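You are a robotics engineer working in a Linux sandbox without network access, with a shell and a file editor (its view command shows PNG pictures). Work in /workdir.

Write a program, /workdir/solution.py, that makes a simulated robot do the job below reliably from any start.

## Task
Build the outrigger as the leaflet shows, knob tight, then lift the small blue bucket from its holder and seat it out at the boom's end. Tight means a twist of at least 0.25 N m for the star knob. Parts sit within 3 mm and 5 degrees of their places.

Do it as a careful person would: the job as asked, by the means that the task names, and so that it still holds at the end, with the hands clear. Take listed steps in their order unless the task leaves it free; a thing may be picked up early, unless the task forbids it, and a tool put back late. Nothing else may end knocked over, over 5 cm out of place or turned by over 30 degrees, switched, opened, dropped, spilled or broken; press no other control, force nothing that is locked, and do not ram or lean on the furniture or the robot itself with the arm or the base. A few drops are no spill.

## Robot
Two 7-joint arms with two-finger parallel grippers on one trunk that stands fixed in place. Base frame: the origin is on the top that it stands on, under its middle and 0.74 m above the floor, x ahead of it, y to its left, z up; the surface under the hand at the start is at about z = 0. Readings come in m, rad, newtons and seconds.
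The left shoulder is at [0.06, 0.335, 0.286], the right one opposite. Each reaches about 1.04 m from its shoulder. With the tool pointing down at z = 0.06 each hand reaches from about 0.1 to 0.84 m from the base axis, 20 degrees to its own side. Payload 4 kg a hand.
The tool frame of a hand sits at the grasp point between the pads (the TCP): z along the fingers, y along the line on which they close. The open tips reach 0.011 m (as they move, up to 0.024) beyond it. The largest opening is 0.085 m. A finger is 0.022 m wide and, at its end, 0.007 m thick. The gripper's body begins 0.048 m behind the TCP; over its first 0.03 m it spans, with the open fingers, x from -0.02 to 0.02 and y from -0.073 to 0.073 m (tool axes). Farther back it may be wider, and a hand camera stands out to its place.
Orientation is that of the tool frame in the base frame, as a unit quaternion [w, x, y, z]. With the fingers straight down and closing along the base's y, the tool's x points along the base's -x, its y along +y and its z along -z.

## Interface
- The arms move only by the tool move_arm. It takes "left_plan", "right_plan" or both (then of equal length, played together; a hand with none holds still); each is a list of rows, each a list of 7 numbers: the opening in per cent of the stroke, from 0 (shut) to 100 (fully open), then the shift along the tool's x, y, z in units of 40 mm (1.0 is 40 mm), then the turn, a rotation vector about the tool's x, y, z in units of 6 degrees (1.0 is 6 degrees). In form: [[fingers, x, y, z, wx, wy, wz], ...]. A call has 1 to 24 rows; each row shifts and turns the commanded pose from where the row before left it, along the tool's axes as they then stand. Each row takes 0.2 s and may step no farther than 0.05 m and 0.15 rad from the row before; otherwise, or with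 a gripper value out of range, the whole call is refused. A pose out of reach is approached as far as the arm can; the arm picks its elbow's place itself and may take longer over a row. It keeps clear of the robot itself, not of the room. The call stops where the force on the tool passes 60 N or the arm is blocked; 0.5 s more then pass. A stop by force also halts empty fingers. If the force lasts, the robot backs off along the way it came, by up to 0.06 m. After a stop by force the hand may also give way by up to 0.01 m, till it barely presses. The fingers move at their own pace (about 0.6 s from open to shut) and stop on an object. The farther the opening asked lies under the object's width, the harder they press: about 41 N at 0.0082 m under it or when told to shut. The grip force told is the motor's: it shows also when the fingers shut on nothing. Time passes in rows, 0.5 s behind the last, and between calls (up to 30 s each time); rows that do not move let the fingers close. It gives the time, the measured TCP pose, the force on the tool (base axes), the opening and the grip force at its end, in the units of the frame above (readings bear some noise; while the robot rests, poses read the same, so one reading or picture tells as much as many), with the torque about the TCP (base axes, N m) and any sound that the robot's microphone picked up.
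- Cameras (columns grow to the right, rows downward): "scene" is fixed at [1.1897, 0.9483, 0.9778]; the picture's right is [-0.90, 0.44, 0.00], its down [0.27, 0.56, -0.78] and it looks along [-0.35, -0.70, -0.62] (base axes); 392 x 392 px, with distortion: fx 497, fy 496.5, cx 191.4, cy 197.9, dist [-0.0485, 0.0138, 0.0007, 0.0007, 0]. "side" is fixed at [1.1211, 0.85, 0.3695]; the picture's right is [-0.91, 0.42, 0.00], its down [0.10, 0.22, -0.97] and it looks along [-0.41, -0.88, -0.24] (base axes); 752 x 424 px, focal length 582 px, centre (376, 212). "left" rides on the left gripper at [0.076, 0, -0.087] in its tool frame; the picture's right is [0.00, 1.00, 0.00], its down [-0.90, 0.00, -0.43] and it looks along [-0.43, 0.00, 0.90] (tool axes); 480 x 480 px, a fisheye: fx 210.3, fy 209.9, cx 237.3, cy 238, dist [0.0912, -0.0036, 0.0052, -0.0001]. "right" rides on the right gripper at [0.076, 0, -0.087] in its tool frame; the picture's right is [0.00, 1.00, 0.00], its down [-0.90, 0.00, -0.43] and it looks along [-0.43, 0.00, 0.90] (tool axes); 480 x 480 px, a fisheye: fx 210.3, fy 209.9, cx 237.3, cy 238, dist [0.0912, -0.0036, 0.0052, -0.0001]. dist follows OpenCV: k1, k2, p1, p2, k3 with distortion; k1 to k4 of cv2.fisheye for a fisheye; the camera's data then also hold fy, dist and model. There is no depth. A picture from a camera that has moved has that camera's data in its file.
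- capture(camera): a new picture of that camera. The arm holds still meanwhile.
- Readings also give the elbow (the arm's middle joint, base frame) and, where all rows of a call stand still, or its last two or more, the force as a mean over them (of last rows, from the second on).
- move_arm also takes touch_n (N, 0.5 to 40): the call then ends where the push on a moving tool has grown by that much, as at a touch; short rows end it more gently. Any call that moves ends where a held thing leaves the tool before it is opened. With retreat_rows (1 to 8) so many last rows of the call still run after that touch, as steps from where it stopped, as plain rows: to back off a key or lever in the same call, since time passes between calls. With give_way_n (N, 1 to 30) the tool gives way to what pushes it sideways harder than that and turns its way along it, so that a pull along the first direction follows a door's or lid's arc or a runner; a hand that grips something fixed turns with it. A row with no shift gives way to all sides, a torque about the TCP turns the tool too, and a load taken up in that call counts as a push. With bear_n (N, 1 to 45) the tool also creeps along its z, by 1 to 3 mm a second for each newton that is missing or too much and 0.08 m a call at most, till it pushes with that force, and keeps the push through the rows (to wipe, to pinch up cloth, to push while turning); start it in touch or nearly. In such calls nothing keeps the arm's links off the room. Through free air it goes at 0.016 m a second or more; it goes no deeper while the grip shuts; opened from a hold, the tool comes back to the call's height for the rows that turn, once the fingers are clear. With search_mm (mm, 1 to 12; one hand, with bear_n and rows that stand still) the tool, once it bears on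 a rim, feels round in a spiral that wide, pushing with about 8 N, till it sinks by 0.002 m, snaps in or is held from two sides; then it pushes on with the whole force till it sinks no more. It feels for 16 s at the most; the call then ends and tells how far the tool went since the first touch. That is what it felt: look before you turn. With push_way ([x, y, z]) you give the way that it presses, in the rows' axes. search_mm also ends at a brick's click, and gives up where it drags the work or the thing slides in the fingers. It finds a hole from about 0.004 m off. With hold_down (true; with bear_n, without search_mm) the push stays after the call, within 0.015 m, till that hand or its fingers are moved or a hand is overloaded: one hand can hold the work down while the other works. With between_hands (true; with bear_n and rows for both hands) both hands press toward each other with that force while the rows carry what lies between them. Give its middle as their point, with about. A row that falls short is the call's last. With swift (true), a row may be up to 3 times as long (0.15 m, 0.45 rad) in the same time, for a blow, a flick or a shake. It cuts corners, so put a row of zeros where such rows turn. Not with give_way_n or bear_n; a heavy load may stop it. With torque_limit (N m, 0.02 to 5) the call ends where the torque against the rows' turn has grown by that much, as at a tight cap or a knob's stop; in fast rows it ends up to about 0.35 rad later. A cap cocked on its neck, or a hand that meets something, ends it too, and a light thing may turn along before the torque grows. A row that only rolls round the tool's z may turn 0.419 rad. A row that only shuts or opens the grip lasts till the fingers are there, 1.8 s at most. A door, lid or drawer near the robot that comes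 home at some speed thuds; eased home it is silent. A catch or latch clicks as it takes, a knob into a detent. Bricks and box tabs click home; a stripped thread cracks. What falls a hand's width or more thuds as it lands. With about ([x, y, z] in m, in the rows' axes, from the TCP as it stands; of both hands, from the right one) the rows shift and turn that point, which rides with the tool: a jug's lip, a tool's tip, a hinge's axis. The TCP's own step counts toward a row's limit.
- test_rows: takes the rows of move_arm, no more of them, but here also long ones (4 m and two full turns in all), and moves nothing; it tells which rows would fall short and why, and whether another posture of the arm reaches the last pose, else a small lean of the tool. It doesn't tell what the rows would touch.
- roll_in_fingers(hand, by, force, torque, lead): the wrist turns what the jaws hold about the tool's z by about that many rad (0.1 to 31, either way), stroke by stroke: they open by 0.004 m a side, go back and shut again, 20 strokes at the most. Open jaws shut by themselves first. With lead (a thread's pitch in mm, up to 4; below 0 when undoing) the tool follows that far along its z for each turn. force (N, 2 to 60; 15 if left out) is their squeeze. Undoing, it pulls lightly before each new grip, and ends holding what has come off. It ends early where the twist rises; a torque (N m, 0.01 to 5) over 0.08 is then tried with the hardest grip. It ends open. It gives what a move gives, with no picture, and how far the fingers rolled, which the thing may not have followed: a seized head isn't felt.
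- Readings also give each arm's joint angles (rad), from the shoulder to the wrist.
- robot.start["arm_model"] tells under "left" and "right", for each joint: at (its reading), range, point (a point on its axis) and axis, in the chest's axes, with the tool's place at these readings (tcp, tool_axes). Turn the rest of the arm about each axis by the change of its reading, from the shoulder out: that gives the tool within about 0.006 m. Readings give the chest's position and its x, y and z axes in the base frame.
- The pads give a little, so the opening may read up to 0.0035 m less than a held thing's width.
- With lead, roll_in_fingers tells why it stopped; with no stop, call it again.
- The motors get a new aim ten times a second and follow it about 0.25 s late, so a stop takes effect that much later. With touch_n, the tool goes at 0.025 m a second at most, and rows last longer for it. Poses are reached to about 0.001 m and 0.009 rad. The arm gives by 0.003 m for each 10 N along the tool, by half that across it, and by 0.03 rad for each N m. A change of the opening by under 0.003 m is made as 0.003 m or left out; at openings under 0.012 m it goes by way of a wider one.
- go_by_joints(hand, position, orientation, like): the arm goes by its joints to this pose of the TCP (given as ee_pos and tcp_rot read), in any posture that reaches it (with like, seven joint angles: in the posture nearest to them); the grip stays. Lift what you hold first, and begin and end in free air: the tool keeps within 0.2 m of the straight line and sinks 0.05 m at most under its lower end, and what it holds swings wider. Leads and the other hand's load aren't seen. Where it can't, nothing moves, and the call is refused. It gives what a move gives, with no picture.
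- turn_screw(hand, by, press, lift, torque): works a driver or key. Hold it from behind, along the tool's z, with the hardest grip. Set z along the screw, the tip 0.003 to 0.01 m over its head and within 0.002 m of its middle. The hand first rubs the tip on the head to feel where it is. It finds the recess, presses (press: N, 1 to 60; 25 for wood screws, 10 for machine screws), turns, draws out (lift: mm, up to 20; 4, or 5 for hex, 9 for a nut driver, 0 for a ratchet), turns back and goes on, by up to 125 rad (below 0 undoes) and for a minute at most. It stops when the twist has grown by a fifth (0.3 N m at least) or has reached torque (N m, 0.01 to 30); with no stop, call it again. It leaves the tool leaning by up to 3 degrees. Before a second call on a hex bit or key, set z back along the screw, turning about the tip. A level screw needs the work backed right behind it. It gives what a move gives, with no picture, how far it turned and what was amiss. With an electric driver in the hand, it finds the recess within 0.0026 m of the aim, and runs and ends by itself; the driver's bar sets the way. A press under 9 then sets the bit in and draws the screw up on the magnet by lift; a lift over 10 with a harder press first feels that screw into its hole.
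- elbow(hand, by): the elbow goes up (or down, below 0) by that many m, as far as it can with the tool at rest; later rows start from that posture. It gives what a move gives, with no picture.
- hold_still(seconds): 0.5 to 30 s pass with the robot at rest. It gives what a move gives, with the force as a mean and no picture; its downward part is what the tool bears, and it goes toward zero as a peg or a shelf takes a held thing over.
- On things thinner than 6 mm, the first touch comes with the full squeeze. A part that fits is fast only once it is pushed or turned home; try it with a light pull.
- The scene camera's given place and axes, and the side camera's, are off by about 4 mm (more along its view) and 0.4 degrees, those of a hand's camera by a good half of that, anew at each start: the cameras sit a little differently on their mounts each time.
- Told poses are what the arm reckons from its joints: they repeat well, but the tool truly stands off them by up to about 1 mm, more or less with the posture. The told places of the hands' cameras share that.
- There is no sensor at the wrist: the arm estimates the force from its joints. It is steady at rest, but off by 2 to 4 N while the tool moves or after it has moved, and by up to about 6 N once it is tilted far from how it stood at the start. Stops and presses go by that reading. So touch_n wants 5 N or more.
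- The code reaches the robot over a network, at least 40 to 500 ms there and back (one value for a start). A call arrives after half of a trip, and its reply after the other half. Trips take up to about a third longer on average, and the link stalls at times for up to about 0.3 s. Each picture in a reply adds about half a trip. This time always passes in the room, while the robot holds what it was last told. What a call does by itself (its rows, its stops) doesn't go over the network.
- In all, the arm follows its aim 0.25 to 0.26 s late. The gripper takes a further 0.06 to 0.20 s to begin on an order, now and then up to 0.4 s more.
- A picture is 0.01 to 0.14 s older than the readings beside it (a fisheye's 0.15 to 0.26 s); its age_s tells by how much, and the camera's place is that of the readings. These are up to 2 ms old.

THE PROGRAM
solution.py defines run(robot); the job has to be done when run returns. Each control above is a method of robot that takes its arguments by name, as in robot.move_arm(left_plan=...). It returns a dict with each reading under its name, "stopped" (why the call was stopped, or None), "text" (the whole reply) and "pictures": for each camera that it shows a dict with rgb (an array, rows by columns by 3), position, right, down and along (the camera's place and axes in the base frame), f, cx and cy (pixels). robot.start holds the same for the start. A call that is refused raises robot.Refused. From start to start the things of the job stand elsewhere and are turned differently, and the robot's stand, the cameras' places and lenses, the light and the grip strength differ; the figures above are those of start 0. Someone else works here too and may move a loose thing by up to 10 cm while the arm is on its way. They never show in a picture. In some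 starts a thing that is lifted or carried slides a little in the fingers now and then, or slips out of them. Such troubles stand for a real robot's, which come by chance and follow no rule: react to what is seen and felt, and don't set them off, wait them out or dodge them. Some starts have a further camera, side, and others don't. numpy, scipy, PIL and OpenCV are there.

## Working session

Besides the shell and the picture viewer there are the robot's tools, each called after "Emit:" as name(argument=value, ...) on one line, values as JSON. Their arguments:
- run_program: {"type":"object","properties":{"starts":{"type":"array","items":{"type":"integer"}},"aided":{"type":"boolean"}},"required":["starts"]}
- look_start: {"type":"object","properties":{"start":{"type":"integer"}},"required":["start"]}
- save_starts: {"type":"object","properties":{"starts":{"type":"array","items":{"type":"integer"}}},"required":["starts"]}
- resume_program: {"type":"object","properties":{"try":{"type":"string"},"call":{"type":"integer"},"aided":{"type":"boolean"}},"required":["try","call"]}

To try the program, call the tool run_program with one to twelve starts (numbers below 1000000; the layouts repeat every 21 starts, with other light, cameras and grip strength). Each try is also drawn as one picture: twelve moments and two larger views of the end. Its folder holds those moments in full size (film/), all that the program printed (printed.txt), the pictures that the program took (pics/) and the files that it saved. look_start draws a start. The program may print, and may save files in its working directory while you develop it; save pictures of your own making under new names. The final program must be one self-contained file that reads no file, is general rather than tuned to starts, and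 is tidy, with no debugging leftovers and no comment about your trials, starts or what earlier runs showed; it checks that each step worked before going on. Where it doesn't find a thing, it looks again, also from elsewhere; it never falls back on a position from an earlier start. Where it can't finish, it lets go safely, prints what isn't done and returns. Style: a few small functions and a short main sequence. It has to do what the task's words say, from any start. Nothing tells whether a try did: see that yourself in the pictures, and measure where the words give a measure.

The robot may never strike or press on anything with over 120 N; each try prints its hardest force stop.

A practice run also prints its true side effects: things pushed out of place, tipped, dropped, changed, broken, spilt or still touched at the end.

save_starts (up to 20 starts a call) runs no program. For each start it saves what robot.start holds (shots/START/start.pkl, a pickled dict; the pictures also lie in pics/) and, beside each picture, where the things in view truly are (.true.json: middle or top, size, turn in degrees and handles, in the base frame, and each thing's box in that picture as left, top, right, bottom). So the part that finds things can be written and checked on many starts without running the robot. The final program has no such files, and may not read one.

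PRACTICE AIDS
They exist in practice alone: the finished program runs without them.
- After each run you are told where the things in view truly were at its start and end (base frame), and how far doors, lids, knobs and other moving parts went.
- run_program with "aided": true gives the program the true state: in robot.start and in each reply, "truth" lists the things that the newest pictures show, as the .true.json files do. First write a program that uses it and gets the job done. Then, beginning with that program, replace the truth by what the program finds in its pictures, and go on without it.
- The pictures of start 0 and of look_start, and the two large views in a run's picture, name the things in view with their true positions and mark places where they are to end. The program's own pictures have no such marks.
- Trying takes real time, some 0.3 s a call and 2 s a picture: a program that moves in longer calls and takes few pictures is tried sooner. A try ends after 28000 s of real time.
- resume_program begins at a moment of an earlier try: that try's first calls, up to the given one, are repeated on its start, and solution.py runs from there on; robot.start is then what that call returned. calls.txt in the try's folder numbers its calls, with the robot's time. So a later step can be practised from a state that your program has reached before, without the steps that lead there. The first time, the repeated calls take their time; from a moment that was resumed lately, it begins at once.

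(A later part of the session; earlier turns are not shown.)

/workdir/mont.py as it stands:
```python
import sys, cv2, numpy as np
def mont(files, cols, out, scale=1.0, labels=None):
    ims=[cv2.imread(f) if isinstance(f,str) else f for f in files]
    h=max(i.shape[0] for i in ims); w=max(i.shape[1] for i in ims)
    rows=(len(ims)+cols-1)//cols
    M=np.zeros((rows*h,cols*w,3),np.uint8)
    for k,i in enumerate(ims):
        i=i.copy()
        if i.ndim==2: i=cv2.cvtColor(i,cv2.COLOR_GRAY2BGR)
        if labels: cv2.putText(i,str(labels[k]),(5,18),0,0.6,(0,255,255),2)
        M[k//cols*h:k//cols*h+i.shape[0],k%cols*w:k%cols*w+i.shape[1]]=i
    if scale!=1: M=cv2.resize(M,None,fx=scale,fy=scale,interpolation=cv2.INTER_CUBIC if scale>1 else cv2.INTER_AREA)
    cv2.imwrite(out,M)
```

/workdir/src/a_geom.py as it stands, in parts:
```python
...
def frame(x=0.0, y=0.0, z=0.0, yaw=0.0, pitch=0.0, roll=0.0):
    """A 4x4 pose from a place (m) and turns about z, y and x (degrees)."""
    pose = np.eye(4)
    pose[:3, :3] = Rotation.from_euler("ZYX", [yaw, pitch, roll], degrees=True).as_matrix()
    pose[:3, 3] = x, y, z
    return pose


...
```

```bash
cd /workdir && cat runs/020_start0/log.txt | cut -c1-260 | head -150
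```

```text
find_plate [ 606.61 -219.26   -1.03    0.08   -0.03   90.09] [1.4s]
  #1 t6 move_arm {'right_plan': 18} p[ 573.8 -318.5  318.8] F[1.3 1.3 1. ] w85.3   
  #2 t10 move_arm {'right_plan': 18} p[ 618.4 -427.6  319.6] F[1.4 1.7 0.1] w85.3   
  #4 t13 move_arm {'right_plan': 12} p[ 639.9 -195.3  317.6] F[0.9 0.5 1. ] w85.3   
  #6 t18 move_arm {'left_plan': 15} p[524.2 129.5 341.4] F[-0.1 -2.4 -0.9] w85.3   
  #7 t21 move_arm {'left_plan': 15} p[602.8  89.3 317.9] F[-2.2 -0.9  1. ] w85.3   
  #9 t24 move_arm {'left_plan': 11} p[536.6 268.8 320.4] F[ 0.  -2.6  0.1] w85.3   
  #11 t28 move_arm {'right_plan': 13} p[ 407.6 -108.5  319. ] F[0.8 0.8 0.1] w85.3   
survey fmt TypeError("can't multiply sequence by non-int of type 'numpy.bool'") [23.3s]
plan_step riser right cost 1.3 pick [24.17  0.51  0.03 65.46  0.01  0.01] place [11.47  0.56  0.04 78.62 -0.06  0.04] [1.2s]
  #13 t40 move_arm {'right_plan': 15} p[ 526.9 -119.8   79.1] F[1.6 0.7 2.1] w53.9   
refit[1] riser share 0.95 moved [-0.5  0.1 -0.2  0.  -0.  -0.2] at [98.5 77.5  0.2 -0.   0.  -0.6]
  #15 t42 move_arm {'right_plan': 7} p[ 526.7 -120.2   53.8] F[ 2.  -0.4  1.4] w53.9   
  #16 t44 move_arm {'right_plan': 7, 'touch_n': 10} p[ 527.7 -120.7   29.6] F[1.  1.5 2.4] w53.9   
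  #17 t46 move_arm {'right_plan': 4} p[ 527.7 -120.7   29.8] F[0.9 1.1 3.3] w36.0   
  #18 t48 move_arm {'right_plan': 7} p[ 528.  -120.9   49.7] F[-0.3  1.9 -0.3] w36.0   
hold[2] riser moved [ 0.1 -0.3 -0.3 -0.6  0.1  0.3] w 36.0
  #20 t52 move_arm {'right_plan': 15} p[ 606.1 -218.4  133.5] F[ 2.3  2.1 -2.8] w36.0   
hold[3] riser moved [-0.  -0.1 -0.  -0.4 -0.  -0. ] w 36.0
refit[4] plate share 0.00 moved [ 0. -0.  0. -0.  0. -0.] at [ 0. -0.  0. -0.  0. -0.]
  #22 t55 move_arm {'right_plan': 7} p[ 604.6 -218.6  113.3] F[ 2.7  1.  -1.5] w36.0   
  #23 t59 move_arm {'right_plan': 11, 'touch_n': 8} p[ 604.6 -219.1   42. ] F[ 2.4  0.5 -0.1] w36.0 stopped in row 9 (right hand): the force on the tool changed by as much as was asked; the commanded pose now lies on the row's line, as far along as the tool go
  #24 t60 move_arm {'right_plan': 4} p[ 604.6 -219.1   41.9] F[1.3 0.9 1.6] w54.5   
  #25 t62 move_arm {'right_plan': 7} p[ 605.1 -219.2   66.8] F[-0.1  0.8  0.3] w54.5   
  #26 t65 move_arm {'right_plan': 8} p[ 605.3 -219.4   96.5] F[2.4 0.1 0.6] w54.5   
refit[5] riser share 0.88 moved [-0.3  0.7 -0.3  0.   0.  -0.1] at [-0.3  0.7 11.7  0.   0.  -0.1]
fit_part === riser DONE [-0.3  0.7 11.7  0.   0.  -0.1] [22.0s]
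plan_step boom right cost 1.6 pick [ 11.57   0.71   0.02 -98.95   0.02   0.01] place [  15.45    0.57    0.07 -105.35    0.06   -0.04] [0.7s]
  #28 t70 move_arm {'right_plan': 18} p[ 693.8 -198.9  109.5] F[0.  1.9 2.1] w51.3   
  #29 t74 move_arm {'right_plan': 17} p[ 755.5 -188.3   74.7] F[0.8 1.  0.2] w51.3   
refit[6] boom share 0.98 moved [-0.1 -0.3  0.2  0.  -0.   0. ] at [  61.1 -149.9    1.    -0.     0.     2.6]
  #31 t76 move_arm {'right_plan': 7} p[ 757.1 -187.    49.7] F[0.4 3.3 3.2] w51.3   
  #32 t79 move_arm {'right_plan': 7, 'touch_n': 10} p[ 756.3 -187.6   25. ] F[1.5 1.9 2.8] w51.3   
  #33 t80 move_arm {'right_plan': 4} p[ 756.4 -187.6   25.2] F[0.7 1.5 2.9] w33.9   
  #34 t82 move_arm {'right_plan': 7} p[ 755.8 -188.    44.7] F[-1.7  1.1 -3.5] w33.9   
hold[7] boom moved [ 0.3  0.1 -0.5  0.3 -0.2  0.2] w 33.9
  #36 t86 move_arm {'right_plan': 14} p[ 604.7 -180.   128.8] F[ 1.3  0.3 -2.9] w33.9   
hold[8] boom moved [-0.  -0.  -0.3  0.1  0.1  0. ] w 33.9
refit[9] plate share 0.98 moved [ 0.6  0.1  0.1  0.   0.  -0.1] at [ 0.6  0.1  0.1  0.   0.  -0.1]
  #38 t89 move_arm {'right_plan': 7} p[ 605.4 -178.6  108.7] F[ 0.4 -0.2 -1.7] w33.9   
  #39 t92 move_arm {'right_plan': 9, 'touch_n': 8} p[ 605.4 -179.5   69.1] F[ 0.3  1.1 -1.1] w33.9 stopped in row 7 (right hand): the force on the tool changed by as much as was asked; the commanded pose now lies on the row's line, as far along as the tool got
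  #40 t93 move_arm {'right_plan': 4} p[ 605.4 -179.5   69. ] F[0.3 1.3 1.7] w51.6   
  #41 t95 move_arm {'right_plan': 7} p[ 604.9 -179.4   94.4] F[1.3 1.7 0.2] w51.6   
  #42 t97 move_arm {'right_plan': 8} p[ 605.3 -179.1  124.2] F[2.  0.5 0.2] w51.6   
refit[10] boom share 0.92 moved [-0.5 -0.8  0.5 -0.   0.   0. ] at [70.1 -0.8 44.6  0.   0.  -0.1]
fit_part === boom DONE [70.1 -0.8 44.6  0.   0.  -0.1] [24.5s]
plan_step knob right cost 0.3 pick [ -7.27   0.66   0.03  -4.8  -10.     0.  ] place [ 7.63  0.49  0.09 -7.55 -9.96  0.06] [0.3s]
  #44 t102 move_arm {'right_plan': 19} p[ 770.1 -424.9   78.3] F[0.4 0.1 1.1] w57.7   
refit[11] knob share 0.74 moved [-0.3 -0.3  0.2  0.  -0.   3.5] at [-207.5 -167.6    1.5   -0.1    0.   -48.7]
  #46 t105 move_arm {'right_plan': 7} p[ 770.9 -425.6   53.3] F[-0.2 -0.5  0.5] w57.7   
  #47 t107 move_arm {'right_plan': 7, 'touch_n': 10} p[ 771.5 -425.2   28.7] F[ 1.9 -0.3  0. ] w57.7   
  #48 t109 move_arm {'right_plan': 4} p[ 771.6 -425.2   29. ] F[ 1.9 -0.2  0.3] w39.1   
  #49 t111 move_arm {'right_plan': 7} p[ 771.7 -425.6   48.8] F[ 0.8  0.5 -0.8] w39.1   
hold[12] knob moved [-0.4  0.1 -0.1  0.   0.5 -0. ] w 39.1
  #51 t116 move_arm {'right_plan': 17} p[ 602.9 -264.4  131.2] F[1.2 1.5 0.2] w39.1   
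hold[13] knob moved [-0.5 -0.  -0.6 -0.   0.5 -0. ] w 39.1
refit[14] plate share 0.90 moved [-0.  -0.5 -0.2  0.   0.   0. ] at [-0.  -0.5 -0.2  0.   0.   0. ]
  #53 t118 move_arm {'right_plan': 7} p[ 603.7 -264.4  111.4] F[1.4 2.4 0.5] w39.1   
  #54 t120 move_arm {'right_plan': 8, 'touch_n': 8} p[ 603.9 -263.9  104.4] F[0.6 2.5 0.5] w39.1 stopped in row 3 (right hand): the force on the tool changed by as much as was asked; the commanded pose now lies on the row's line, as far along as the tool got  
  #55 t123 move_arm {'right_plan': 4, 'bear_n': 10, 'search_mm': 4, 'push_way': [-0.19, -0.0, 0.98]} p[ 603.1 -264.3   91.9] F[0.8 1.5 0.3] w39.1 stopped in row 4 (right hand): it sank and bears again, or is held from two sides; the commanded pose is now the m
  #56 t124 move_arm {'right_plan': 6, 'touch_n': 8} p[ 603.1 -264.3   91.9] F[1.3 1.6 0.3] w39.1 stopped in row 3 (right hand): the force on the tool changed by as much as was asked; the commanded pose now lies on the row's line, as far along as the tool got  
  #57 t126 move_arm {'right_plan': 4} p[ 603.1 -264.3   91.8] F[ 1.7  1.8 -0.1] w58.0   
  #58 t128 move_arm {'right_plan': 7} p[ 602.4 -264.3  117. ] F[1.4 0.4 0.5] w58.0   
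  #59 t130 move_arm {'right_plan': 8} p[ 602.9 -264.5  146.8] F[ 1.5 -0.1  0.1] w58.0   
refit[15] knob share 0.68 moved [-1.  -0.   0.2  0.  -0.  47.5] at [-45.    0.5  63.3   0.    0.  -42.5]
fit_part === knob DONE [-45.    0.5  63.3   0.    0.  -42.5] [28.3s]
  #61 t133 move_arm {'right_plan': 7} p[ 604.1 -264.1  138.2] F[0.8 1.7 1.7] w58.0   
  #62 t135 move_arm {'right_plan': 7} p[ 604.2 -263.6  113. ] F[2.8 0.2 2.8] w58.0   
  #63 t138 move_arm {'right_plan': 7, 'touch_n': 10} p[ 604.7 -263.7   88.3] F[2.2 1.9 1.9] w58.0   
  #64 t202 roll_in_fingers {'hand': 'right', 'by': 20, 'force': 15, 'torque': 0.55, 'lead': 1.25} p[ 605.4 -264.5   86.1] F[1.2 2.1 1.6] w57.7  t: 201.5 
  #65 t204 move_arm {'right_plan': 16} p[ 605.8 -264.2   86. ] F[1.9 0.7 0.8] w57.7   
tighten TROUBLE the right arm fell short
  #66 t205 move_arm {'left_plan': 4} p[536.6 268.7 320.3] F[-0.3 -2.6  0.3] w85.3   
  #67 t207 move_arm {'left_plan': 6} p[536.6 268.7 320.3] F[-0.4 -2.5  0.5] w85.3   
  #68 t209 move_arm {'right_plan': 4} p[ 605.8 -264.2   86. ] F[1.7 0.7 1. ] w77.7   
  #69 t211 move_arm {'right_plan': 14} p[ 603.9 -263.3  136.1] F[1.9 0.  1.6] w77.7   
  #70 t212 move_arm {'right_plan': 22} p[ 601.9 -264.9  192.9] F[ 1.7  0.6 -0.8] w77.7   
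  #71 t213 move_arm {'right_plan': 16} p[ 600.4 -265.7  215.5] F[1.5 0.9 0.5] w77.7   
  #72 t215 move_arm {'right_plan': 17} p[ 599.3 -266.5  227.6] F[3.2 2.  0.1] w77.7   
  #73 t216 move_arm {'right_plan': 24} p[ 598.3 -267.5  238.7] F[1.8 0.3 1.1] w77.7   
  #74 t217 move_arm {'right_plan': 17} p[ 596.8 -268.   249.9] F[1.6 0.1 0.1] w77.7   
  #75 t218 move_arm {'right_plan': 22} p[ 596.  -268.7  261.1] F[ 2.3 -0.5  0.4] w77.7   
  #76 t219 move_arm {'right_plan': 22} p[ 594.4 -270.5  272.1] F[ 0.5  1.1 -0.5] w77.7   
  #77 t220 move_arm {'right_plan': 17} p[ 593.  -271.7  282.7] F[ 2.2  1.5 -1.1] w77.7   
  #78 t222 move_arm {'right_plan': 18} p[ 591.2 -272.5  293.1] F[1.8 0.7 0.4] w77.7   
  #79 t226 move_arm {'right_plan': 17} p[ 606.1 -292.9  319. ] F[ 0.  -0.6  0.1] w77.7   
  #80 t230 move_arm {'right_plan': 16} p[ 631.6 -326.6  318.6] F[ 1.8  0.6 -0.1] w77.7   
  #81 t234 move_arm {'right_plan': 16} p[ 652.9 -348.8  318.9] F[ 0.  -0.9  2.3] w77.7   
  #83 t237 move_arm {'left_plan': 11} p[600.4  89.2 320.3] F[ 0.2 -2.1  1. ] w85.3   
  #85 t240 move_arm {'left_plan': 11} p[535.5 269.6 320. ] F[ 0.1 -3.3  0.7] w85.3   
  #87 t244 move_arm {'right_plan': 16} p[ 406.2 -107.3  319.9] F[1.8 0.4 1. ] w77.7   
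survey fmt TypeError("can't multiply sequence by non-int of type 'numpy.bool'") [30.9s]
  #89 t252 move_arm {'right_plan': 14} p[ 605.9 -264.2  138.6] F[ 0.7 -0.3  0.1] w57.7   
  #90 t254 elbow {'hand': 'right', 'by': 0.25} p[ 606.  -264.3  138.9] F[0.6 1.  1. ] w57.7  t: 253.8 
  #91 t256 move_arm {'right_plan': 7} p[ 604.2 -264.1  112.5] F[ 0.4 -0.2  1.2] w57.7   
  #92 t258 move_arm {'right_plan': 7, 'touch_n': 10} p[ 605.  -264.2   88.2] F[1.4 0.4 1. ] w57.7   
  #93 t322 roll_in_fingers {'hand': 'right', 'by': 20, 'force': 15, 'torque': 0.55, 'lead': 1.25} p[ 605.6 -264.4   85.2] F[1.5 0.5 2. ] w58.3  t: 322.3 
  #94 t325 move_arm {'right_plan': 16} p[ 605.3 -264.4   84.9] F[-1.3  1.1  1. ] w58.3   
tighten TROUBLE the right arm fell short
  #95 t326 move_arm {'left_plan': 4} p[535.5 269.5 319.9] F[ 0.4 -3.2  0.6] w85.3   
  #96 t328 move_arm {'left_plan': 6} p[535.5 269.4 319.9] F[ 0.4 -3.5  0.6] w85.3   
  #97 t330 move_arm {'right_plan': 4} p[ 605.4 -264.4   85.1] F[-1.   1.3  1.3] w78.3   
  #98 t332 move_arm {'right_plan': 14} p[ 603.3 -266.1  168.4] F[3.6 1.1 0. ] w78.3   
  #99 t333 move_arm {'right_plan': 22} p[ 602.  -267.5  202. ] F[ 0.7 -1.3  0.6] w78.3   
  #100 t334 move_arm {'right_plan': 16} p[ 599.6 -268.4  224.8] F[3.1 1.  1.9] w78.3   
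  #101 t336 move_arm {'right_plan': 17} p[ 599.3 -269.5  235.4] F[3.2 0.2 1.1] w78.3   
  #102 t337 move_arm {'right_plan': 24} p[ 597.7 -269.5  246.3] F[0.8 0.2 0.8] w78.3   
  #103 t338 move_arm {'right_plan': 17} p[ 596.7 -270.7  257.4] F[ 1.  -0.3  0.5] w78.3   
  #104 t339 move_arm {'right_plan': 21} p[ 594.8 -271.8  268.2] F[1.2 0.1 1.8] w78.3   
  #105 t340 move_arm {'right_plan': 22} p[ 593.7 -273.   280.2] F[ 1.4 -0.2  3.4] w78.3   
  #106 t342 move_arm {'right_plan': 17} p[ 592.4 -274.1  290.4] F[ 1.2 -0.1  1.9] w78.3   
  #107 t343 move_arm {'right_plan': 18} p[ 591.1 -275.6  301.3] F[ 1.4  0.9 -0.1] w78.3   
  #108 t347 move_arm {'right_plan': 17} p[ 602.8 -293.4  319.3] F[2.2 2.1 0.4] w78.3   
  #109 t351 move_arm {'right_plan': 16} p[ 630.6 -330.3  318.8] F[2.1 0.1 1.1] w78.3   
  #110 t355 move_arm {'right_plan': 16} p[ 652.4 -348.5  318.3] F[ 2.4  2.  -0.1] w78.3   
  #112 t358 move_arm {'left_plan': 11} p[601.1  88.9 317.8] F[-1.  -1.9 -0.9] w85.3   
  #114 t361 move_arm {'left_plan': 11} p[535.3 270.  318.6] F[-0.2 -2.5 -0.4] w85.3   
  #116 t365 move_arm {'right_plan': 16} p[ 406.2 -108.1  320.1] F[0.6 1.8 0.7] w78.3   
survey fmt TypeError("can't multiply sequence by non-int of type 'numpy.bool'") [28.2s]
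  #118 t373 move_arm {'right_plan': 14} p[ 604.  -264.3  137.2] F[1.3 0.  0.1] w58.3   
  #119 t375 elbow {'hand': 'right', 'by': 0.25} p[ 604.4 -264.5  137.6] F[ 0.5  0.7 -0.1] w58.3  t: 374.6 
  #120 t377 move_arm {'right_plan': 7} p[ 604.6 -262.9  112.8] F[ 0.4 -0.9  1.1] w58.3   
  #121 t379 move_arm {'right_plan': 7, 'touch_n': 10} p[ 604.8 -264.7   87.8] F[-0.9  0.7  1.2] w58.3   
  #122 t410 roll_in_fingers {'hand': 'right', 'by': 20, 'force': 15, 'torque': 0.55, 'lead': 1.25} p[ 605.  -264.4   86.8] F[1.2 0.7 1.7] w58.9 the twist at the wrist rose to the torque asked for t: 409.9 
  #123 t414 move_arm {'right_plan': 15} p[ 605.2 -264.6   86.9] F[0.1 0.9 0.7] w58.9   
  #124 t417 move_arm {'right_plan': 14} p[ 605.3 -264.4   86.8] F[0.8 0.2 0.8] w58.9   
  #125 t420 move_arm {'right_plan': 9} p[ 605.2 -264.2  142. ] F[1.  1.8 0.4] w58.9   
tighten === DONE [41.4s]
plan_step cross left cost 0.0 pick [-4.11  0.43  0.03 25.21 -0.01  0.  ] place [-34.48   0.61   0.08  34.5    0.04   0.06] [0.1s]
  #126 t424 move_arm {'right_plan': 20} p[ 342.1 -433.9  339.1] F[0.7 2.2 2. ] w58.9   
  #127 t428 move_arm {'left_plan': 13} p[485.7 299.1  77. ] F[-1.2 -2.4 -0.9] w42.3   
refit[16] cross share 0.82 moved [-0.2 -1.1 -0.5  0.   0.  -0. ] at [533.5  75.8  -0.5  -0.1   0.  -69. ]
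  #129 t430 move_arm {'left_plan': 7} p[486.4 298.8  51.1] F[-1.7 -0.4  0. ] w42.3   
  #130 t432 move_arm {'left_plan': 7, 'touch_n': 10} p[487.1 298.3  26.4] F[-1.5 -1.6  1.3] w42.3   
  #131 t434 move_arm {'left_plan': 4} p[487.2 298.3  26.5] F[-1.5 -1.9  1.5] w24.1   
  #132 t436 move_arm {'left_plan': 7} p[486.7 297.9  46.3] F[ 0.4 -1.6 -2. ] w24.1   
hold[17] cross moved [ 0.7 -0.3 -0.4  0.  -0.4  0.3] w 24.1
  #134 t441 move_arm {'left_plan': 21} p[560.  -13.9 121. ] F[-0.3 -1.2 -0.9] w24.1   
hold[18] cross moved [ 0.  -0.  -0.2  0.1 -0.1 -0. ] w 24.1
refit[19] boom share 0.53 moved [ 0.1 -0.7  0.2  0.   0.   0.1] at [70.3 -1.6 44.8  0.   0.   0.1]
  #136 t444 move_arm {'left_plan': 7} p[561.9 -14.4 100.7] F[-2.7 -1.7  0.1] w24.1   
  #137 t445 move_arm {'left_plan': 7, 'touch_n': 8} p[561.5 -14.5  92.2] F[ 0.7 -0.5 -2.1] w24.1 stopped in row 3 (left hand): the force on the tool changed by as much as was asked; the commanded pose now lies on the row's line, as far along as the tool got  
  #138 t463 move_arm {'left_plan': 4, 'bear_n': 10, 'search_mm': 4, 'push_way': [-0.01, 0.0, 1.0]} p[560.1 -13.8  80.2] F[0.4 0.8 7.7] w24.1  t: 463.2 
fit_part TROUBLE the left arm fell short
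  #139 t465 move_arm {'left_plan': 6} p[560.1 -13.9  80.2] F[0.3 0.7 7.4] w24.1   
  #140 t467 move_arm {'left_plan': 4} p[560.2 -13.9  80.4] F[-0.4 -2.2  0.6] w44.4   
  #141 t471 move_arm {'left_plan': 14} p[557.4 -16.4 193.3] F[-0.7 -1.2 -1.7] w44.4   
  #142 t472 move_arm {'right_plan': 4} p[ 342.2 -434.   339.1] F[0.7 2.3 1.8] w78.9   
  #143 t474 move_arm {'right_plan': 6} p[ 342.2 -433.9  339.1] F[0.6 2.2 1.9] w78.9   
  #144 t479 move_arm {'left_plan': 21} p[360.6 329.2 341.6] F[-0.9 -1.5 -1.6] w44.4   
```

```bash
cd /workdir && sed -n '60,68p;136,140p' runs/020_start0/calls.txt | cut -c1-900; cat xarm.py | sed -n 1,200p | grep -n "roll" ; python3 - <<'EOF'
from dev import *
fs=sorted(glob.glob('runs/020_start0/fit*.jpg'))
mont([fs[i] for i in (3,8,12,14,17,18)],3,'v/a.png',0.6)
EOF
```

```text
60 130.1 s capture
61 133.2 s move_arm
62 135.2 s move_arm
63 137.6 s move_arm
64 201.5 s roll_in_fingers
65 203.9 s move_arm
66 205.4 s move_arm
67 207.2 s move_arm
68 209.1 s move_arm
136 443.8 s move_arm
137 445.3 s move_arm
138 463.2 s move_arm
139 465.0 s move_arm
140 467.3 s move_arm
7:DOWN=frame(yaw=180,roll=180)
55:def tool(part,x=0,z=0,yaw=180,y=0,pitch=0,roll=0): return part@frame(x,y,z,yaw)@DOWN@frame(pitch=pitch,roll=roll)
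```

View /workdir/v/a.png

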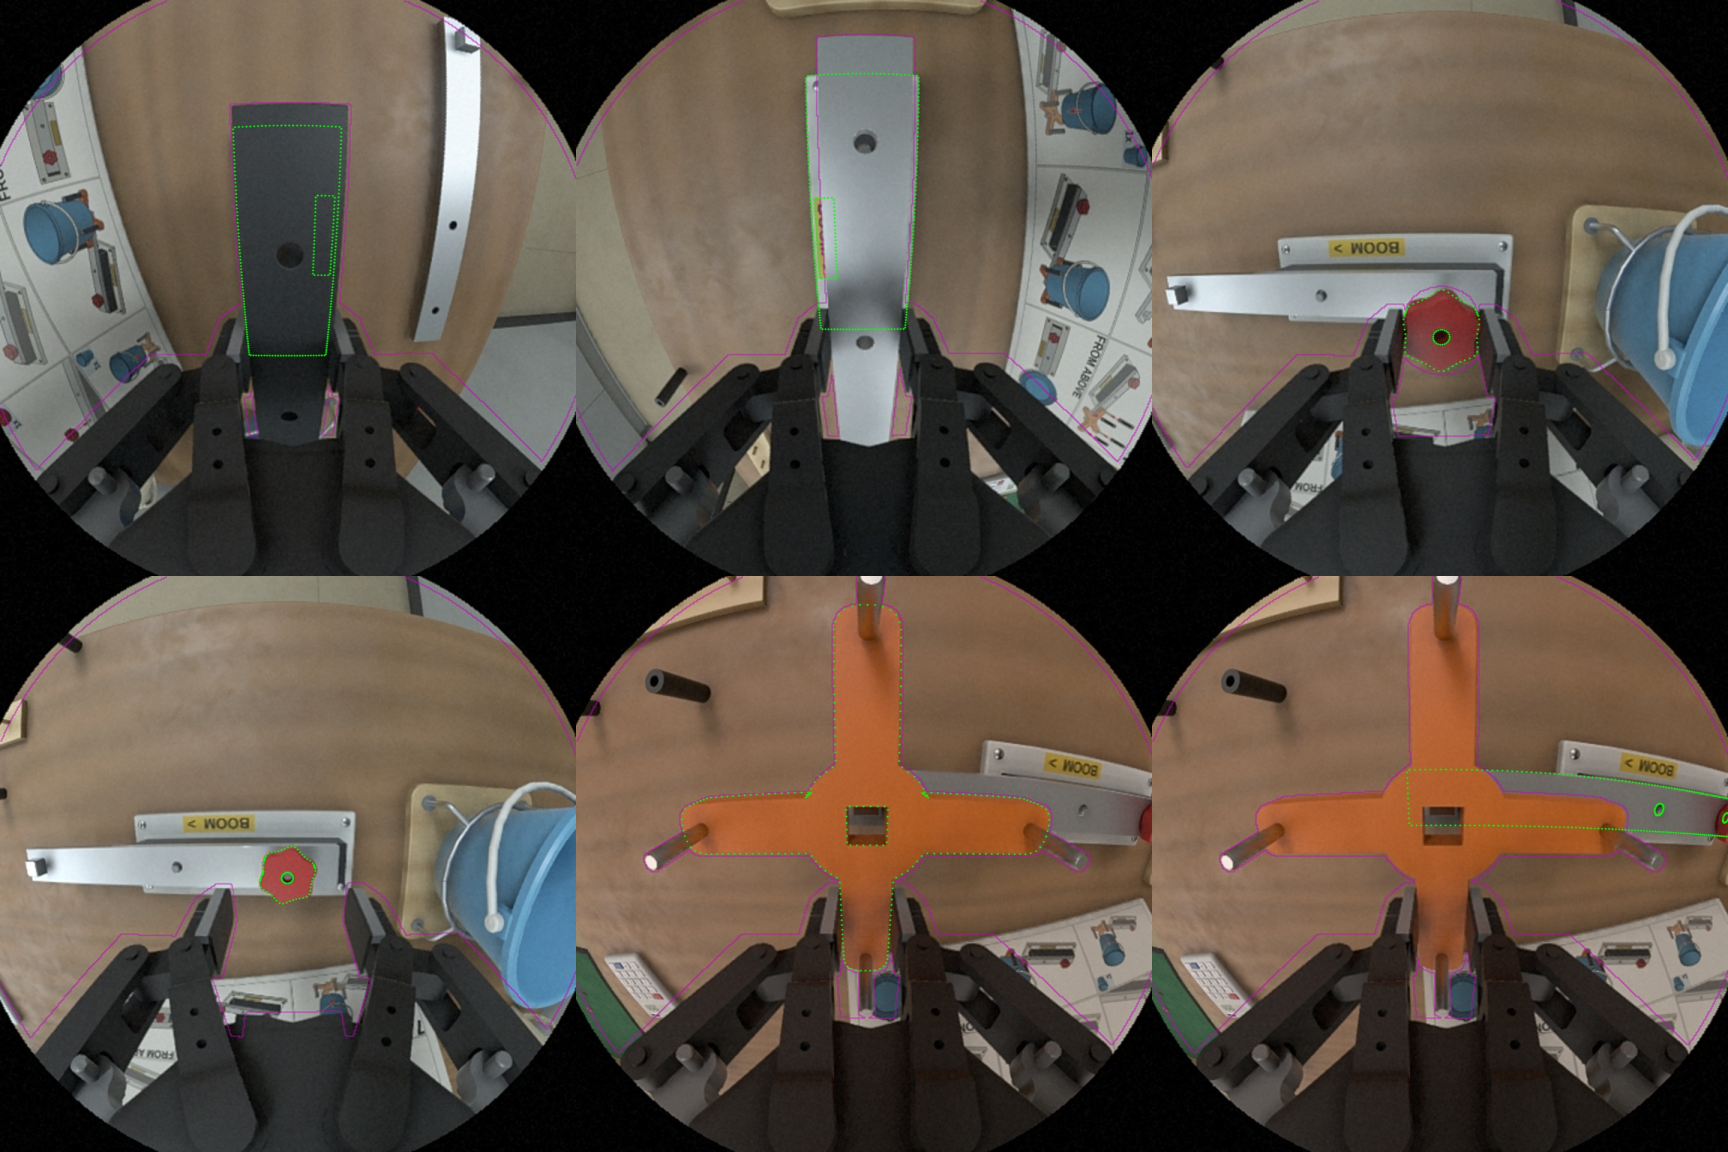

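```bash
cd /workdir && cat > solution.py <<'EOF'
import sys; sys.path.insert(0,'/workdir')
from dev import *
def log(*a):
    with open('log.txt','a') as f: print(*a,file=f)
def show(r):
    T=frame(*r['right_ee_pos']); T[:3,:3]=Rotation.from_quat(np.roll(r['right_tcp_rot'],-1)).as_matrix()
    log(r['t'],np.array(r['right_ee_pos'])*1000,Rotation.from_matrix((T@DOWN)[:3,:3]).as_euler('ZYX',degrees=True),r['right_joint angles'],r['right_elbow'],r['right_gripper_width'],r['right_moment'])
def run(robot):
    show(robot.start)
    for by in (2,5,5,10,10,10,10,10,10,10):
        r=robot.roll_in_fingers(hand='right',by=by,force=15,torque=.55,lead=1.25); show(r)
        log([l for l in r['text'].split('\n') if not l.startswith(('left_','right_','chest','t:'))], [k for k in r if not k.startswith(('left_','right_','chest'))])
        if 'rose' in r['text']: break
EOF
```

```text
(no output)
```

Emit:
resume_program(try="020_start0", call=63)

```text
start 0: the program ran to its end; ended at 341 s after 6 calls; force stops 0; side effects: none; picture: runs/021_start0/film.png
truly, at the start (base frame, m): riser block middle [0.528, -0.121, 0.016], turned 89.0 degrees; boom middle [0.755, -0.159, 0.013], turned 93.0 degrees; carrier cross middle [0.529, 0.314, 0.024], turned -159.0 degrees; small bucket middle [0.596, -0.473, 0.082], turned 93.0 degrees; guide sleeve middle [0.854, -0.022, 0.029], turned -43.0 degrees; guide sleeve middle [0.843, 0.149, 0.029], turned -10.0 degrees; guide sleeve middle [0.691, 0.119, 0.029], turned -63.0 degrees; guide sleeve middle [0.708, 0.253, 0.029], turned -96.0 degrees; star knob middle [0.773, -0.427, 0.009], turned -78.0 degrees; outrigger leaflet middle [0.356, -0.217, 0.133], turned 99.0 degrees; small bucket handle middle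 [0.65, -0.47, 0.109], turned to -25.0 degrees (shut -25.0, open 205.0); small bucket holder middle [0.596, -0.473, 0.03], turned 93.0 degrees; calculator middle [0.31, 0.35, 0.01], turned 104.0 degrees
truly, at the end (base frame, m): riser block middle [0.605, -0.219, 0.028], turned 90.0 degrees; boom middle [0.606, -0.15, 0.056], turned 90.0 degrees; carrier cross middle [0.529, 0.314, 0.024], turned -159.0 degrees; small bucket middle [0.596, -0.473, 0.082], turned 93.0 degrees; guide sleeve middle [0.854, -0.022, 0.029], turned -43.0 degrees; guide sleeve middle [0.843, 0.149, 0.029], turned -10.0 degrees; guide sleeve middle [0.691, 0.119, 0.029], turned -63.0 degrees; guide sleeve middle [0.708, 0.253, 0.029], turned -96.0 degrees; star knob middle [0.605, -0.265, 0.065], turned -100.0 degrees; small bucket handle middle [0.65, -0.47, 0.109], turned to -25.0 degrees (shut -25.0, open 205.0); small bucket holder middle [0.596, -0.473, 0.03], turned 93.0 degrees; outrigger leaflet middle [0.356, -0.217, 0.133], turned 99.0 degrees; calculator middle [0.31, 0.35, 0.01], turned 104.0 degrees; peg strip middle [0.78, 0.16, 0.013], turned 90.0 degrees
truly, parts that move: small bucket handle turns from -25 (shut) to 205 (open) degrees: -25 at the start, -25 to -25 on the way, -25 at the end; light switch rocker turns from -7 (shut) to 7 (open) degrees: 7 at the start, 7 to 7 on the way, 7 at the end
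```

```bash
cd /workdir && cat runs/021_start0/log.txt
```

```text
137.6 [ 604.4 -263.7   88.3] [ 2.64 -0.11 -0.12] [0.002, 0.794, -0.211, 1.424, 0.188, 0.942, -0.216] [0.359, -0.3352, 0.582] 0.058 [-0.3, 0.63, 0.09]
145.6 [ 605.4 -263.9   88.1] [-112.17   -0.03   -0.16] [0.34, 0.803, 0.398, 1.435, -0.346, 0.976, -1.813] [0.3489, -0.2342, 0.576] 0.0577 [0.01, 0.18, -0.03]
['fingers rolled: 2.007', 'strokes: 2'] ['stopped', 'text', 't', 'fingers rolled', 'strokes', 'pictures']
176.5 [ 605.5 -264.6   87.2] [-37.2    0.22  -0.07] [0.173, 0.784, 0.099, 1.424, -0.089, 0.941, -0.698] [0.3538, -0.2839, 0.5831] 0.0577 [0.01, 0.39, -0.08]
['fingers rolled: 4.992', 'strokes: 3'] ['stopped', 'text', 't', 'fingers rolled', 'strokes', 'pictures']
197.9 [ 605.2 -264.    86.5] [-143.17    0.4    -0.11] [0.442, 0.836, 0.59, 1.449, -0.517, 1.009, -2.227] [0.347, -0.2011, 0.565] 0.0577 [0.01, 0.47, -0.06]
['fingers rolled: 4.992', 'strokes: 3'] ['stopped', 'text', 't', 'fingers rolled', 'strokes', 'pictures']
244.4 [ 604.8 -264.1   84.8] [-176.33    0.33    0.58] [0.534, 0.881, 0.759, 1.456, -0.644, 1.058, -2.719] [0.3462, -0.1691, 0.55] 0.0577 [-0.14, 0.57, 0.09]
['fingers rolled: 10.001', 'strokes: 4'] ['stopped', 'text', 't', 'fingers rolled', 'strokes', 'pictures']
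300.4 [ 605.1 -264.1   84.1] [-29.9   -0.79  -0.74] [0.204, 0.784, 0.133, 1.44, -0.094, 0.92, -0.574] [0.353, -0.275, 0.583] 0.0577 [-0.3, 0.44, 0.16]
['fingers rolled: 10.001', 'strokes: 5'] ['stopped', 'text', 't', 'fingers rolled', 'strokes', 'pictures']
341.0 [ 605.  -264.3   82.8] [-152.45    0.2     0.64] [0.492, 0.859, 0.672, 1.457, -0.576, 1.019, -2.349] [0.3459, -0.184, 0.558] 0.0577 [-0.35, 0.47, 0.01]
['fingers rolled: 5.236', 'strokes: 5', 'stopped: the twist at the wrist rose to the torque asked for'] ['stopped', 'text', 't', 'fingers rolled', 'strokes', 'pictures']
```

```bash
cd /workdir && cat > solution.py <<'EOF'
import sys; sys.path.insert(0,'/workdir')
from dev import *
def log(*a):
    with open('log.txt','a') as f: print(*a,file=f)
def show(r):
    T=frame(*r['right_ee_pos']); T[:3,:3]=Rotation.from_quat(np.roll(r['right_tcp_rot'],-1)).as_matrix()
    log(r['t'],(np.array(r['right_ee_pos'])*1000),Rotation.from_matrix((T@DOWN)[:3,:3]).as_euler('ZYX',degrees=True)[0].round(1),r['right_gripper_width'],r['right_moment'],r['stopped'] or '',[k for k in r if 'sound' in k or 'heard' in k])
def run(robot):
    show(robot.start)
    z=[0]*6
    show(robot.move_arm(right_plan=[[0]+z]*6))
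    for k in range(10): show(robot.move_arm(right_plan=[[0,0,0,0,0,0,-.1]]+[[0]+z]*3))
    for k in range(6): show(robot.move_arm(right_plan=[[0,0,0,0,0,0,-.5]]*2+[[0]+z]*3))
    log('forward')
    for k in range(22): show(robot.move_arm(right_plan=[[0,0,0,0,0,0,.33]]*2+[[0]+z]*3))
EOF
```

```text
(no output)
```

Emit:
resume_program(try="021_start0", call=69)

```text
start 0: the program ran to its end; ended at 406 s after 39 calls; force stops 0; side effects: og knob is still touched; picture: runs/022_start0/film.png
truly, at the start (base frame, m): riser block middle [0.528, -0.121, 0.016], turned 89.0 degrees; boom middle [0.755, -0.159, 0.013], turned 93.0 degrees; carrier cross middle [0.529, 0.314, 0.024], turned -159.0 degrees; small bucket middle [0.596, -0.473, 0.082], turned 93.0 degrees; guide sleeve middle [0.854, -0.022, 0.029], turned -43.0 degrees; guide sleeve middle [0.843, 0.149, 0.029], turned -10.0 degrees; guide sleeve middle [0.691, 0.119, 0.029], turned -63.0 degrees; guide sleeve middle [0.708, 0.253, 0.029], turned -96.0 degrees; star knob middle [0.773, -0.427, 0.009], turned -78.0 degrees; outrigger leaflet middle [0.356, -0.217, 0.133], turned 99.0 degrees; small bucket handle middle [0.65, -0.47, 0.109], turned to -25.0 degrees (shut -25.0, open 205.0); small bucket holder middle [0.596, -0.473, 0.03], turned 93.0 degrees; calculator middle [0.31, 0.35, 0.01], turned 104.0 degrees
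truly, at the end (base frame, m): riser block middle [0.605, -0.219, 0.028], turned 90.0 degrees; boom middle [0.606, -0.15, 0.056], turned 90.0 degrees; carrier cross middle [0.529, 0.314, 0.024], turned -159.0 degrees; small bucket middle [0.596, -0.473, 0.082], turned 93.0 degrees; guide sleeve middle [0.854, -0.022, 0.029], turned -43.0 degrees; guide sleeve middle [0.843, 0.149, 0.029], turned -10.0 degrees; guide sleeve middle [0.691, 0.119, 0.029], turned -63.0 degrees; guide sleeve middle [0.708, 0.253, 0.029], turned -96.0 degrees; star knob middle [0.605, -0.265, 0.065], turned -106.0 degrees; small bucket handle middle [0.65, -0.47, 0.109], turned to -25.0 degrees (shut -25.0, open 205.0); small bucket holder middle [0.596, -0.473, 0.03], turned 93.0 degrees; outrigger leaflet middle [0.356, -0.217, 0.133], turned 99.0 degrees; calculator middle [0.31, 0.35, 0.01], turned 104.0 degrees; peg strip middle [0.78, 0.16, 0.013], turned 90.0 degrees
truly, parts that move: small bucket handle turns from -25 (shut) to 205 (open) degrees: -25 at the start, -25 to -25 on the way, -25 at the end
```

```bash
cd /workdir && cat runs/022_start0/log.txt
```

```text
341.0 [ 604.8 -264.3   82.9] -152.5 0.0577 [-0.35, 0.47, 0.01] the twist at the wrist rose to the torque asked for []
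343.3 [ 604.8 -264.3   82.9] -152.3 0.0397 [0.03, 0.51, 0.09]  []
344.7 [ 604.7 -264.4   82.9] -152.0 0.0397 [-0.71, 0.34, 0.17]  []
346.1 [ 604.7 -264.4   82.8] -151.4 0.0397 [0.07, 0.52, -0.05]  []
347.6 [ 604.7 -264.4   82.7] -150.7 0.0391 [-0.36, 0.43, -0.24]  []
349.0 [ 604.7 -264.4   82.7] -149.9 0.0391 [0.11, 0.61, 0.13]  []
350.5 [ 604.7 -264.4   82.6] -149.4 0.0391 [-0.49, 0.35, 0.45]  []
351.9 [ 604.7 -264.4   82.6] -148.8 0.0391 [-0.4, 0.44, -0.12]  []
353.3 [ 604.8 -264.3   82.6] -148.0 0.0389 [0.12, 0.63, 0.33]  []
354.8 [ 604.8 -264.2   82.6] -147.6 0.0389 [0.09, 0.63, 0.34]  []
356.2 [ 604.8 -264.3   82.5] -147.0 0.0389 [-0.75, 0.31, 0.3]  []
357.7 [ 604.7 -264.3   82.4] -146.4 0.0389 [-0.74, 0.2, -0.03]  []
359.5 [ 604.6 -264.5   82.4] -141.2 0.0389 [-0.56, 0.0, -0.28]  []
361.3 [ 604.6 -264.5   82.5] -134.8 0.0389 [0.11, 0.85, -0.28]  []
362.9 [ 604.6 -264.5   82.5] -128.9 0.0389 [0.0, 0.81, 0.02]  []
364.6 [ 604.7 -264.5   82.5] -122.9 0.0389 [-0.07, 0.24, -0.07]  []
366.3 [ 604.7 -264.5   82.5] -116.8 0.0389 [-0.23, 0.45, -0.05]  []
367.9 [ 604.7 -264.5   82.5] -110.8 0.0389 [-0.17, 0.38, 0.02]  []
forward
369.5 [ 604.7 -264.5   82.5] -114.2 0.0389 [-0.05, 0.37, -0.08]  []
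371.2 [ 604.7 -264.5   82.5] -118.2 0.0389 [0.0, 0.51, 0.0]  []
372.8 [ 604.7 -264.5   82.5] -122.2 0.0389 [-0.27, 0.49, 0.16]  []
374.4 [ 604.7 -264.5   82.4] -126.1 0.0389 [0.06, 0.62, 0.09]  []
376.1 [ 604.7 -264.5   82.4] -130.1 0.0389 [-0.43, 0.14, 0.21]  []
377.7 [ 604.6 -264.6   82.4] -133.9 0.0383 [-0.3, 0.14, 0.25]  []
379.3 [ 604.6 -264.6   82.4] -137.9 0.0389 [-0.15, 0.7, 0.27]  []
381.0 [ 604.5 -264.6   82.5] -141.8 0.0389 [0.47, 0.65, 0.0]  []
382.6 [ 604.5 -264.6   82.5] -145.4 0.0389 [0.05, 0.52, 0.6]  []
384.3 [ 604.4 -264.6   82.4] -149.3 0.0389 [-0.43, 0.18, 0.27]  []
386.7 [ 604.4 -264.6   82.4] -153.4 0.0391 [0.36, 0.4, 0.04]  []
388.3 [ 604.6 -264.4   82.6] -157.2 0.0397 [0.42, 0.28, 0.2]  []
390.0 [ 604.9 -264.2   82.8] -161.4 0.04 [-0.31, 0.14, 0.49]  []
391.7 [ 604.9 -264.3   83. ] -165.6 0.04 [0.32, 0.27, 0.12]  []
393.4 [ 604.9 -264.3   83.2] -169.8 0.0397 [-0.38, 0.19, 0.31]  []
395.0 [ 604.8 -264.3   83.4] -173.6 0.0397 [-0.05, 0.29, -0.06]  []
397.5 [ 605.  -264.4   83.4] -177.9 0.0389 [-0.47, 0.16, 0.09]  []
399.1 [ 605.2 -264.3   83.3] 179.2 0.0389 [-0.22, 0.36, 0.5]  []
400.8 [ 605.1 -264.4   83.1] 175.3 0.0391 [0.18, 0.39, 0.75]  []
402.4 [ 605.1 -264.4   83.1] 171.2 0.0397 [0.15, 0.15, 0.68]  []
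404.0 [ 605.  -264.4   83. ] 166.8 0.04 [0.12, 0.36, 0.46]  []
405.6 [ 605.2 -264.5   83. ] 162.8 0.04 [0.24, 0.21, -0.27]  []
```

```bash
cd /workdir && cat > solution.py <<'EOF'
import sys; sys.path.insert(0,'/workdir')
from dev import *
def log(*a):
    with open('log.txt','a') as f: print(*a,file=f)
def show(robot,r,tag):
    T=frame(*r['right_ee_pos']); T[:3,:3]=Rotation.from_quat(np.roll(r['right_tcp_rot'],-1)).as_matrix()
    k=[t for t in robot.capture(camera='right')['truth'] if 'knob' in t['name']]
    log(tag,r['t'],(np.array(r['right_ee_pos'])*1000),Rotation.from_matrix((T@DOWN)[:3,:3]).as_euler('ZYX',degrees=True)[0].round(1),r.get('fingers rolled'),r.get('strokes'),r['stopped'] or '',[{a:b for a,b in t.items() if a not in('box','name','size')} for t in k],[l for l in r['text'].split('\n') if not l.startswith(('left_','right_','chest','t:','fingers r','strokes','stopped'))])
def run(robot):
    show(robot,robot.start,0)
    for by,tq in ((10,.05),(3,.12),(3,.2),(3,.3),(3,.4),(3,.55),(3,.7),(3,.9),(3,1.2),(3,1.6),(3,2.5)):
        show(robot,robot.roll_in_fingers(hand='right',by=by,force=15,torque=tq,lead=1.25),tq)
EOF
```

```text
(no output)
```

Emit:
resume_program(try="021_start0", call=68, aided=true)

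```text
start 0: the program ran to its end; ended at 534 s after 23 calls; force stops 0; side effects: none; picture: runs/023_start0/film.png
truly, at the start (base frame, m): riser block middle [0.528, -0.121, 0.016], turned 89.0 degrees; boom middle [0.755, -0.159, 0.013], turned 93.0 degrees; carrier cross middle [0.529, 0.314, 0.024], turned -159.0 degrees; small bucket middle [0.596, -0.473, 0.082], turned 93.0 degrees; guide sleeve middle [0.854, -0.022, 0.029], turned -43.0 degrees; guide sleeve middle [0.843, 0.149, 0.029], turned -10.0 degrees; guide sleeve middle [0.691, 0.119, 0.029], turned -63.0 degrees; guide sleeve middle [0.708, 0.253, 0.029], turned -96.0 degrees; star knob middle [0.773, -0.427, 0.009], turned -78.0 degrees; outrigger leaflet middle [0.356, -0.217, 0.133], turned 99.0 degrees; small bucket handle middle [0.65, -0.47, 0.109], turned to -25.0 degrees (shut -25.0, open 205.0); small bucket holder middle [0.596, -0.473, 0.03], turned 93.0 degrees; calculator middle [0.31, 0.35, 0.01], turned 104.0 degrees
truly, at the end (base frame, m): riser block middle [0.605, -0.219, 0.028], turned 90.0 degrees; boom middle [0.606, -0.15, 0.056], turned 90.0 degrees; carrier cross middle [0.529, 0.314, 0.024], turned -159.0 degrees; small bucket middle [0.596, -0.473, 0.082], turned 93.0 degrees; guide sleeve middle [0.854, -0.022, 0.029], turned -43.0 degrees; guide sleeve middle [0.843, 0.149, 0.029], turned -10.0 degrees; guide sleeve middle [0.691, 0.119, 0.029], turned -63.0 degrees; guide sleeve middle [0.708, 0.253, 0.029], turned -96.0 degrees; star knob middle [0.605, -0.265, 0.065], turned -122.0 degrees; small bucket handle middle [0.65, -0.47, 0.109], turned to -25.0 degrees (shut -25.0, open 205.0); small bucket holder middle [0.596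, -0.473, 0.03], turned 93.0 degrees; outrigger leaflet middle [0.356, -0.217, 0.133], turned 99.0 degrees; calculator middle [0.31, 0.35, 0.01], turned 104.0 degrees; peg strip middle [0.78, 0.16, 0.013], turned 90.0 degrees
truly, parts that move: small bucket handle turns from -25 (shut) to 205 (open) degrees: -25 at the start, -25 to -25 on the way, -25 at the end
```

```bash
cd /workdir && cat runs/023_start0/log.txt
```

```text
0 300.4 [ 605.  -264.2   84. ] -29.9 10.001 5  [{'centre': [0.605, -0.265, 0.066], 'yaw': -105.0, 'tilt': 0, 'foot_top_z': [0.057, 0.075]}] []
0.05 345.6 [ 604.8 -263.7   82.6] 71.8 5.515 5 the twist at the wrist rose to the torque asked for [{'centre': [0.605, -0.265, 0.065], 'yaw': -63.0, 'tilt': 0, 'foot_top_z': [0.056, 0.074]}] []
0.12 357.8 [ 605.  -263.7   82.5] 65.1 0.035 2 the twist at the wrist rose to the torque asked for [{'centre': [0.605, -0.265, 0.065], 'yaw': -71.0, 'tilt': 0, 'foot_top_z': [0.056, 0.074]}] []
0.2 370.1 [ 605.2 -263.7   82.6] 56.5 0.017 2 the twist at the wrist rose to the torque asked for [{'centre': [0.605, -0.265, 0.065], 'yaw': -81.0, 'tilt': 0, 'foot_top_z': [0.056, 0.073]}] []
0.3 382.4 [ 605.6 -263.8   82.4] 46.2 0.035 2 the twist at the wrist rose to the torque asked for [{'centre': [0.605, -0.265, 0.065], 'yaw': -90.0, 'tilt': 0, 'foot_top_z': [0.056, 0.073]}] []
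0.4 394.5 [ 605.7 -263.9   82.1] 40.7 0.017 2 the twist at the wrist rose to the torque asked for [{'centre': [0.605, -0.265, 0.065], 'yaw': -95.0, 'tilt': 0, 'foot_top_z': [0.056, 0.073]}] []
0.55 407.0 [ 605.6 -264.1   81.9] 27.1 0.175 2 the twist at the wrist rose to the torque asked for [{'centre': [0.605, -0.265, 0.065], 'yaw': -108.0, 'tilt': 0, 'foot_top_z': [0.056, 0.073]}] []
0.7 443.9 [ 604.4 -265.5   79. ] -143.5 3.002 6  [{'centre': [0.605, -0.265, 0.065], 'yaw': -113.0, 'tilt': 0, 'foot_top_z': [0.056, 0.073]}] []
0.9 469.4 [ 605.8 -264.7   79.1] -41.9 1.344 3 the twist at the wrist rose to the torque asked for [{'centre': [0.605, -0.265, 0.065], 'yaw': -114.0, 'tilt': 0, 'foot_top_z': [0.056, 0.073]}] []
1.2 488.7 [ 605.4 -265.3   79.4] -92.8 3.002 3  [{'centre': [0.605, -0.265, 0.065], 'yaw': -117.0, 'tilt': 0, 'foot_top_z': [0.056, 0.073]}] []
1.6 508.9 [ 605.9 -263.9   78.4] -144.7 3.002 3  [{'centre': [0.605, -0.265, 0.065], 'yaw': -121.0, 'tilt': 0, 'foot_top_z': [0.056, 0.073]}] []
2.5 533.8 [ 605.2 -264.2   78.9] -135.7 3.002 3  [{'centre': [0.605, -0.265, 0.065], 'yaw': -122.0, 'tilt': 0, 'foot_top_z': [0.056, 0.073]}] []
```

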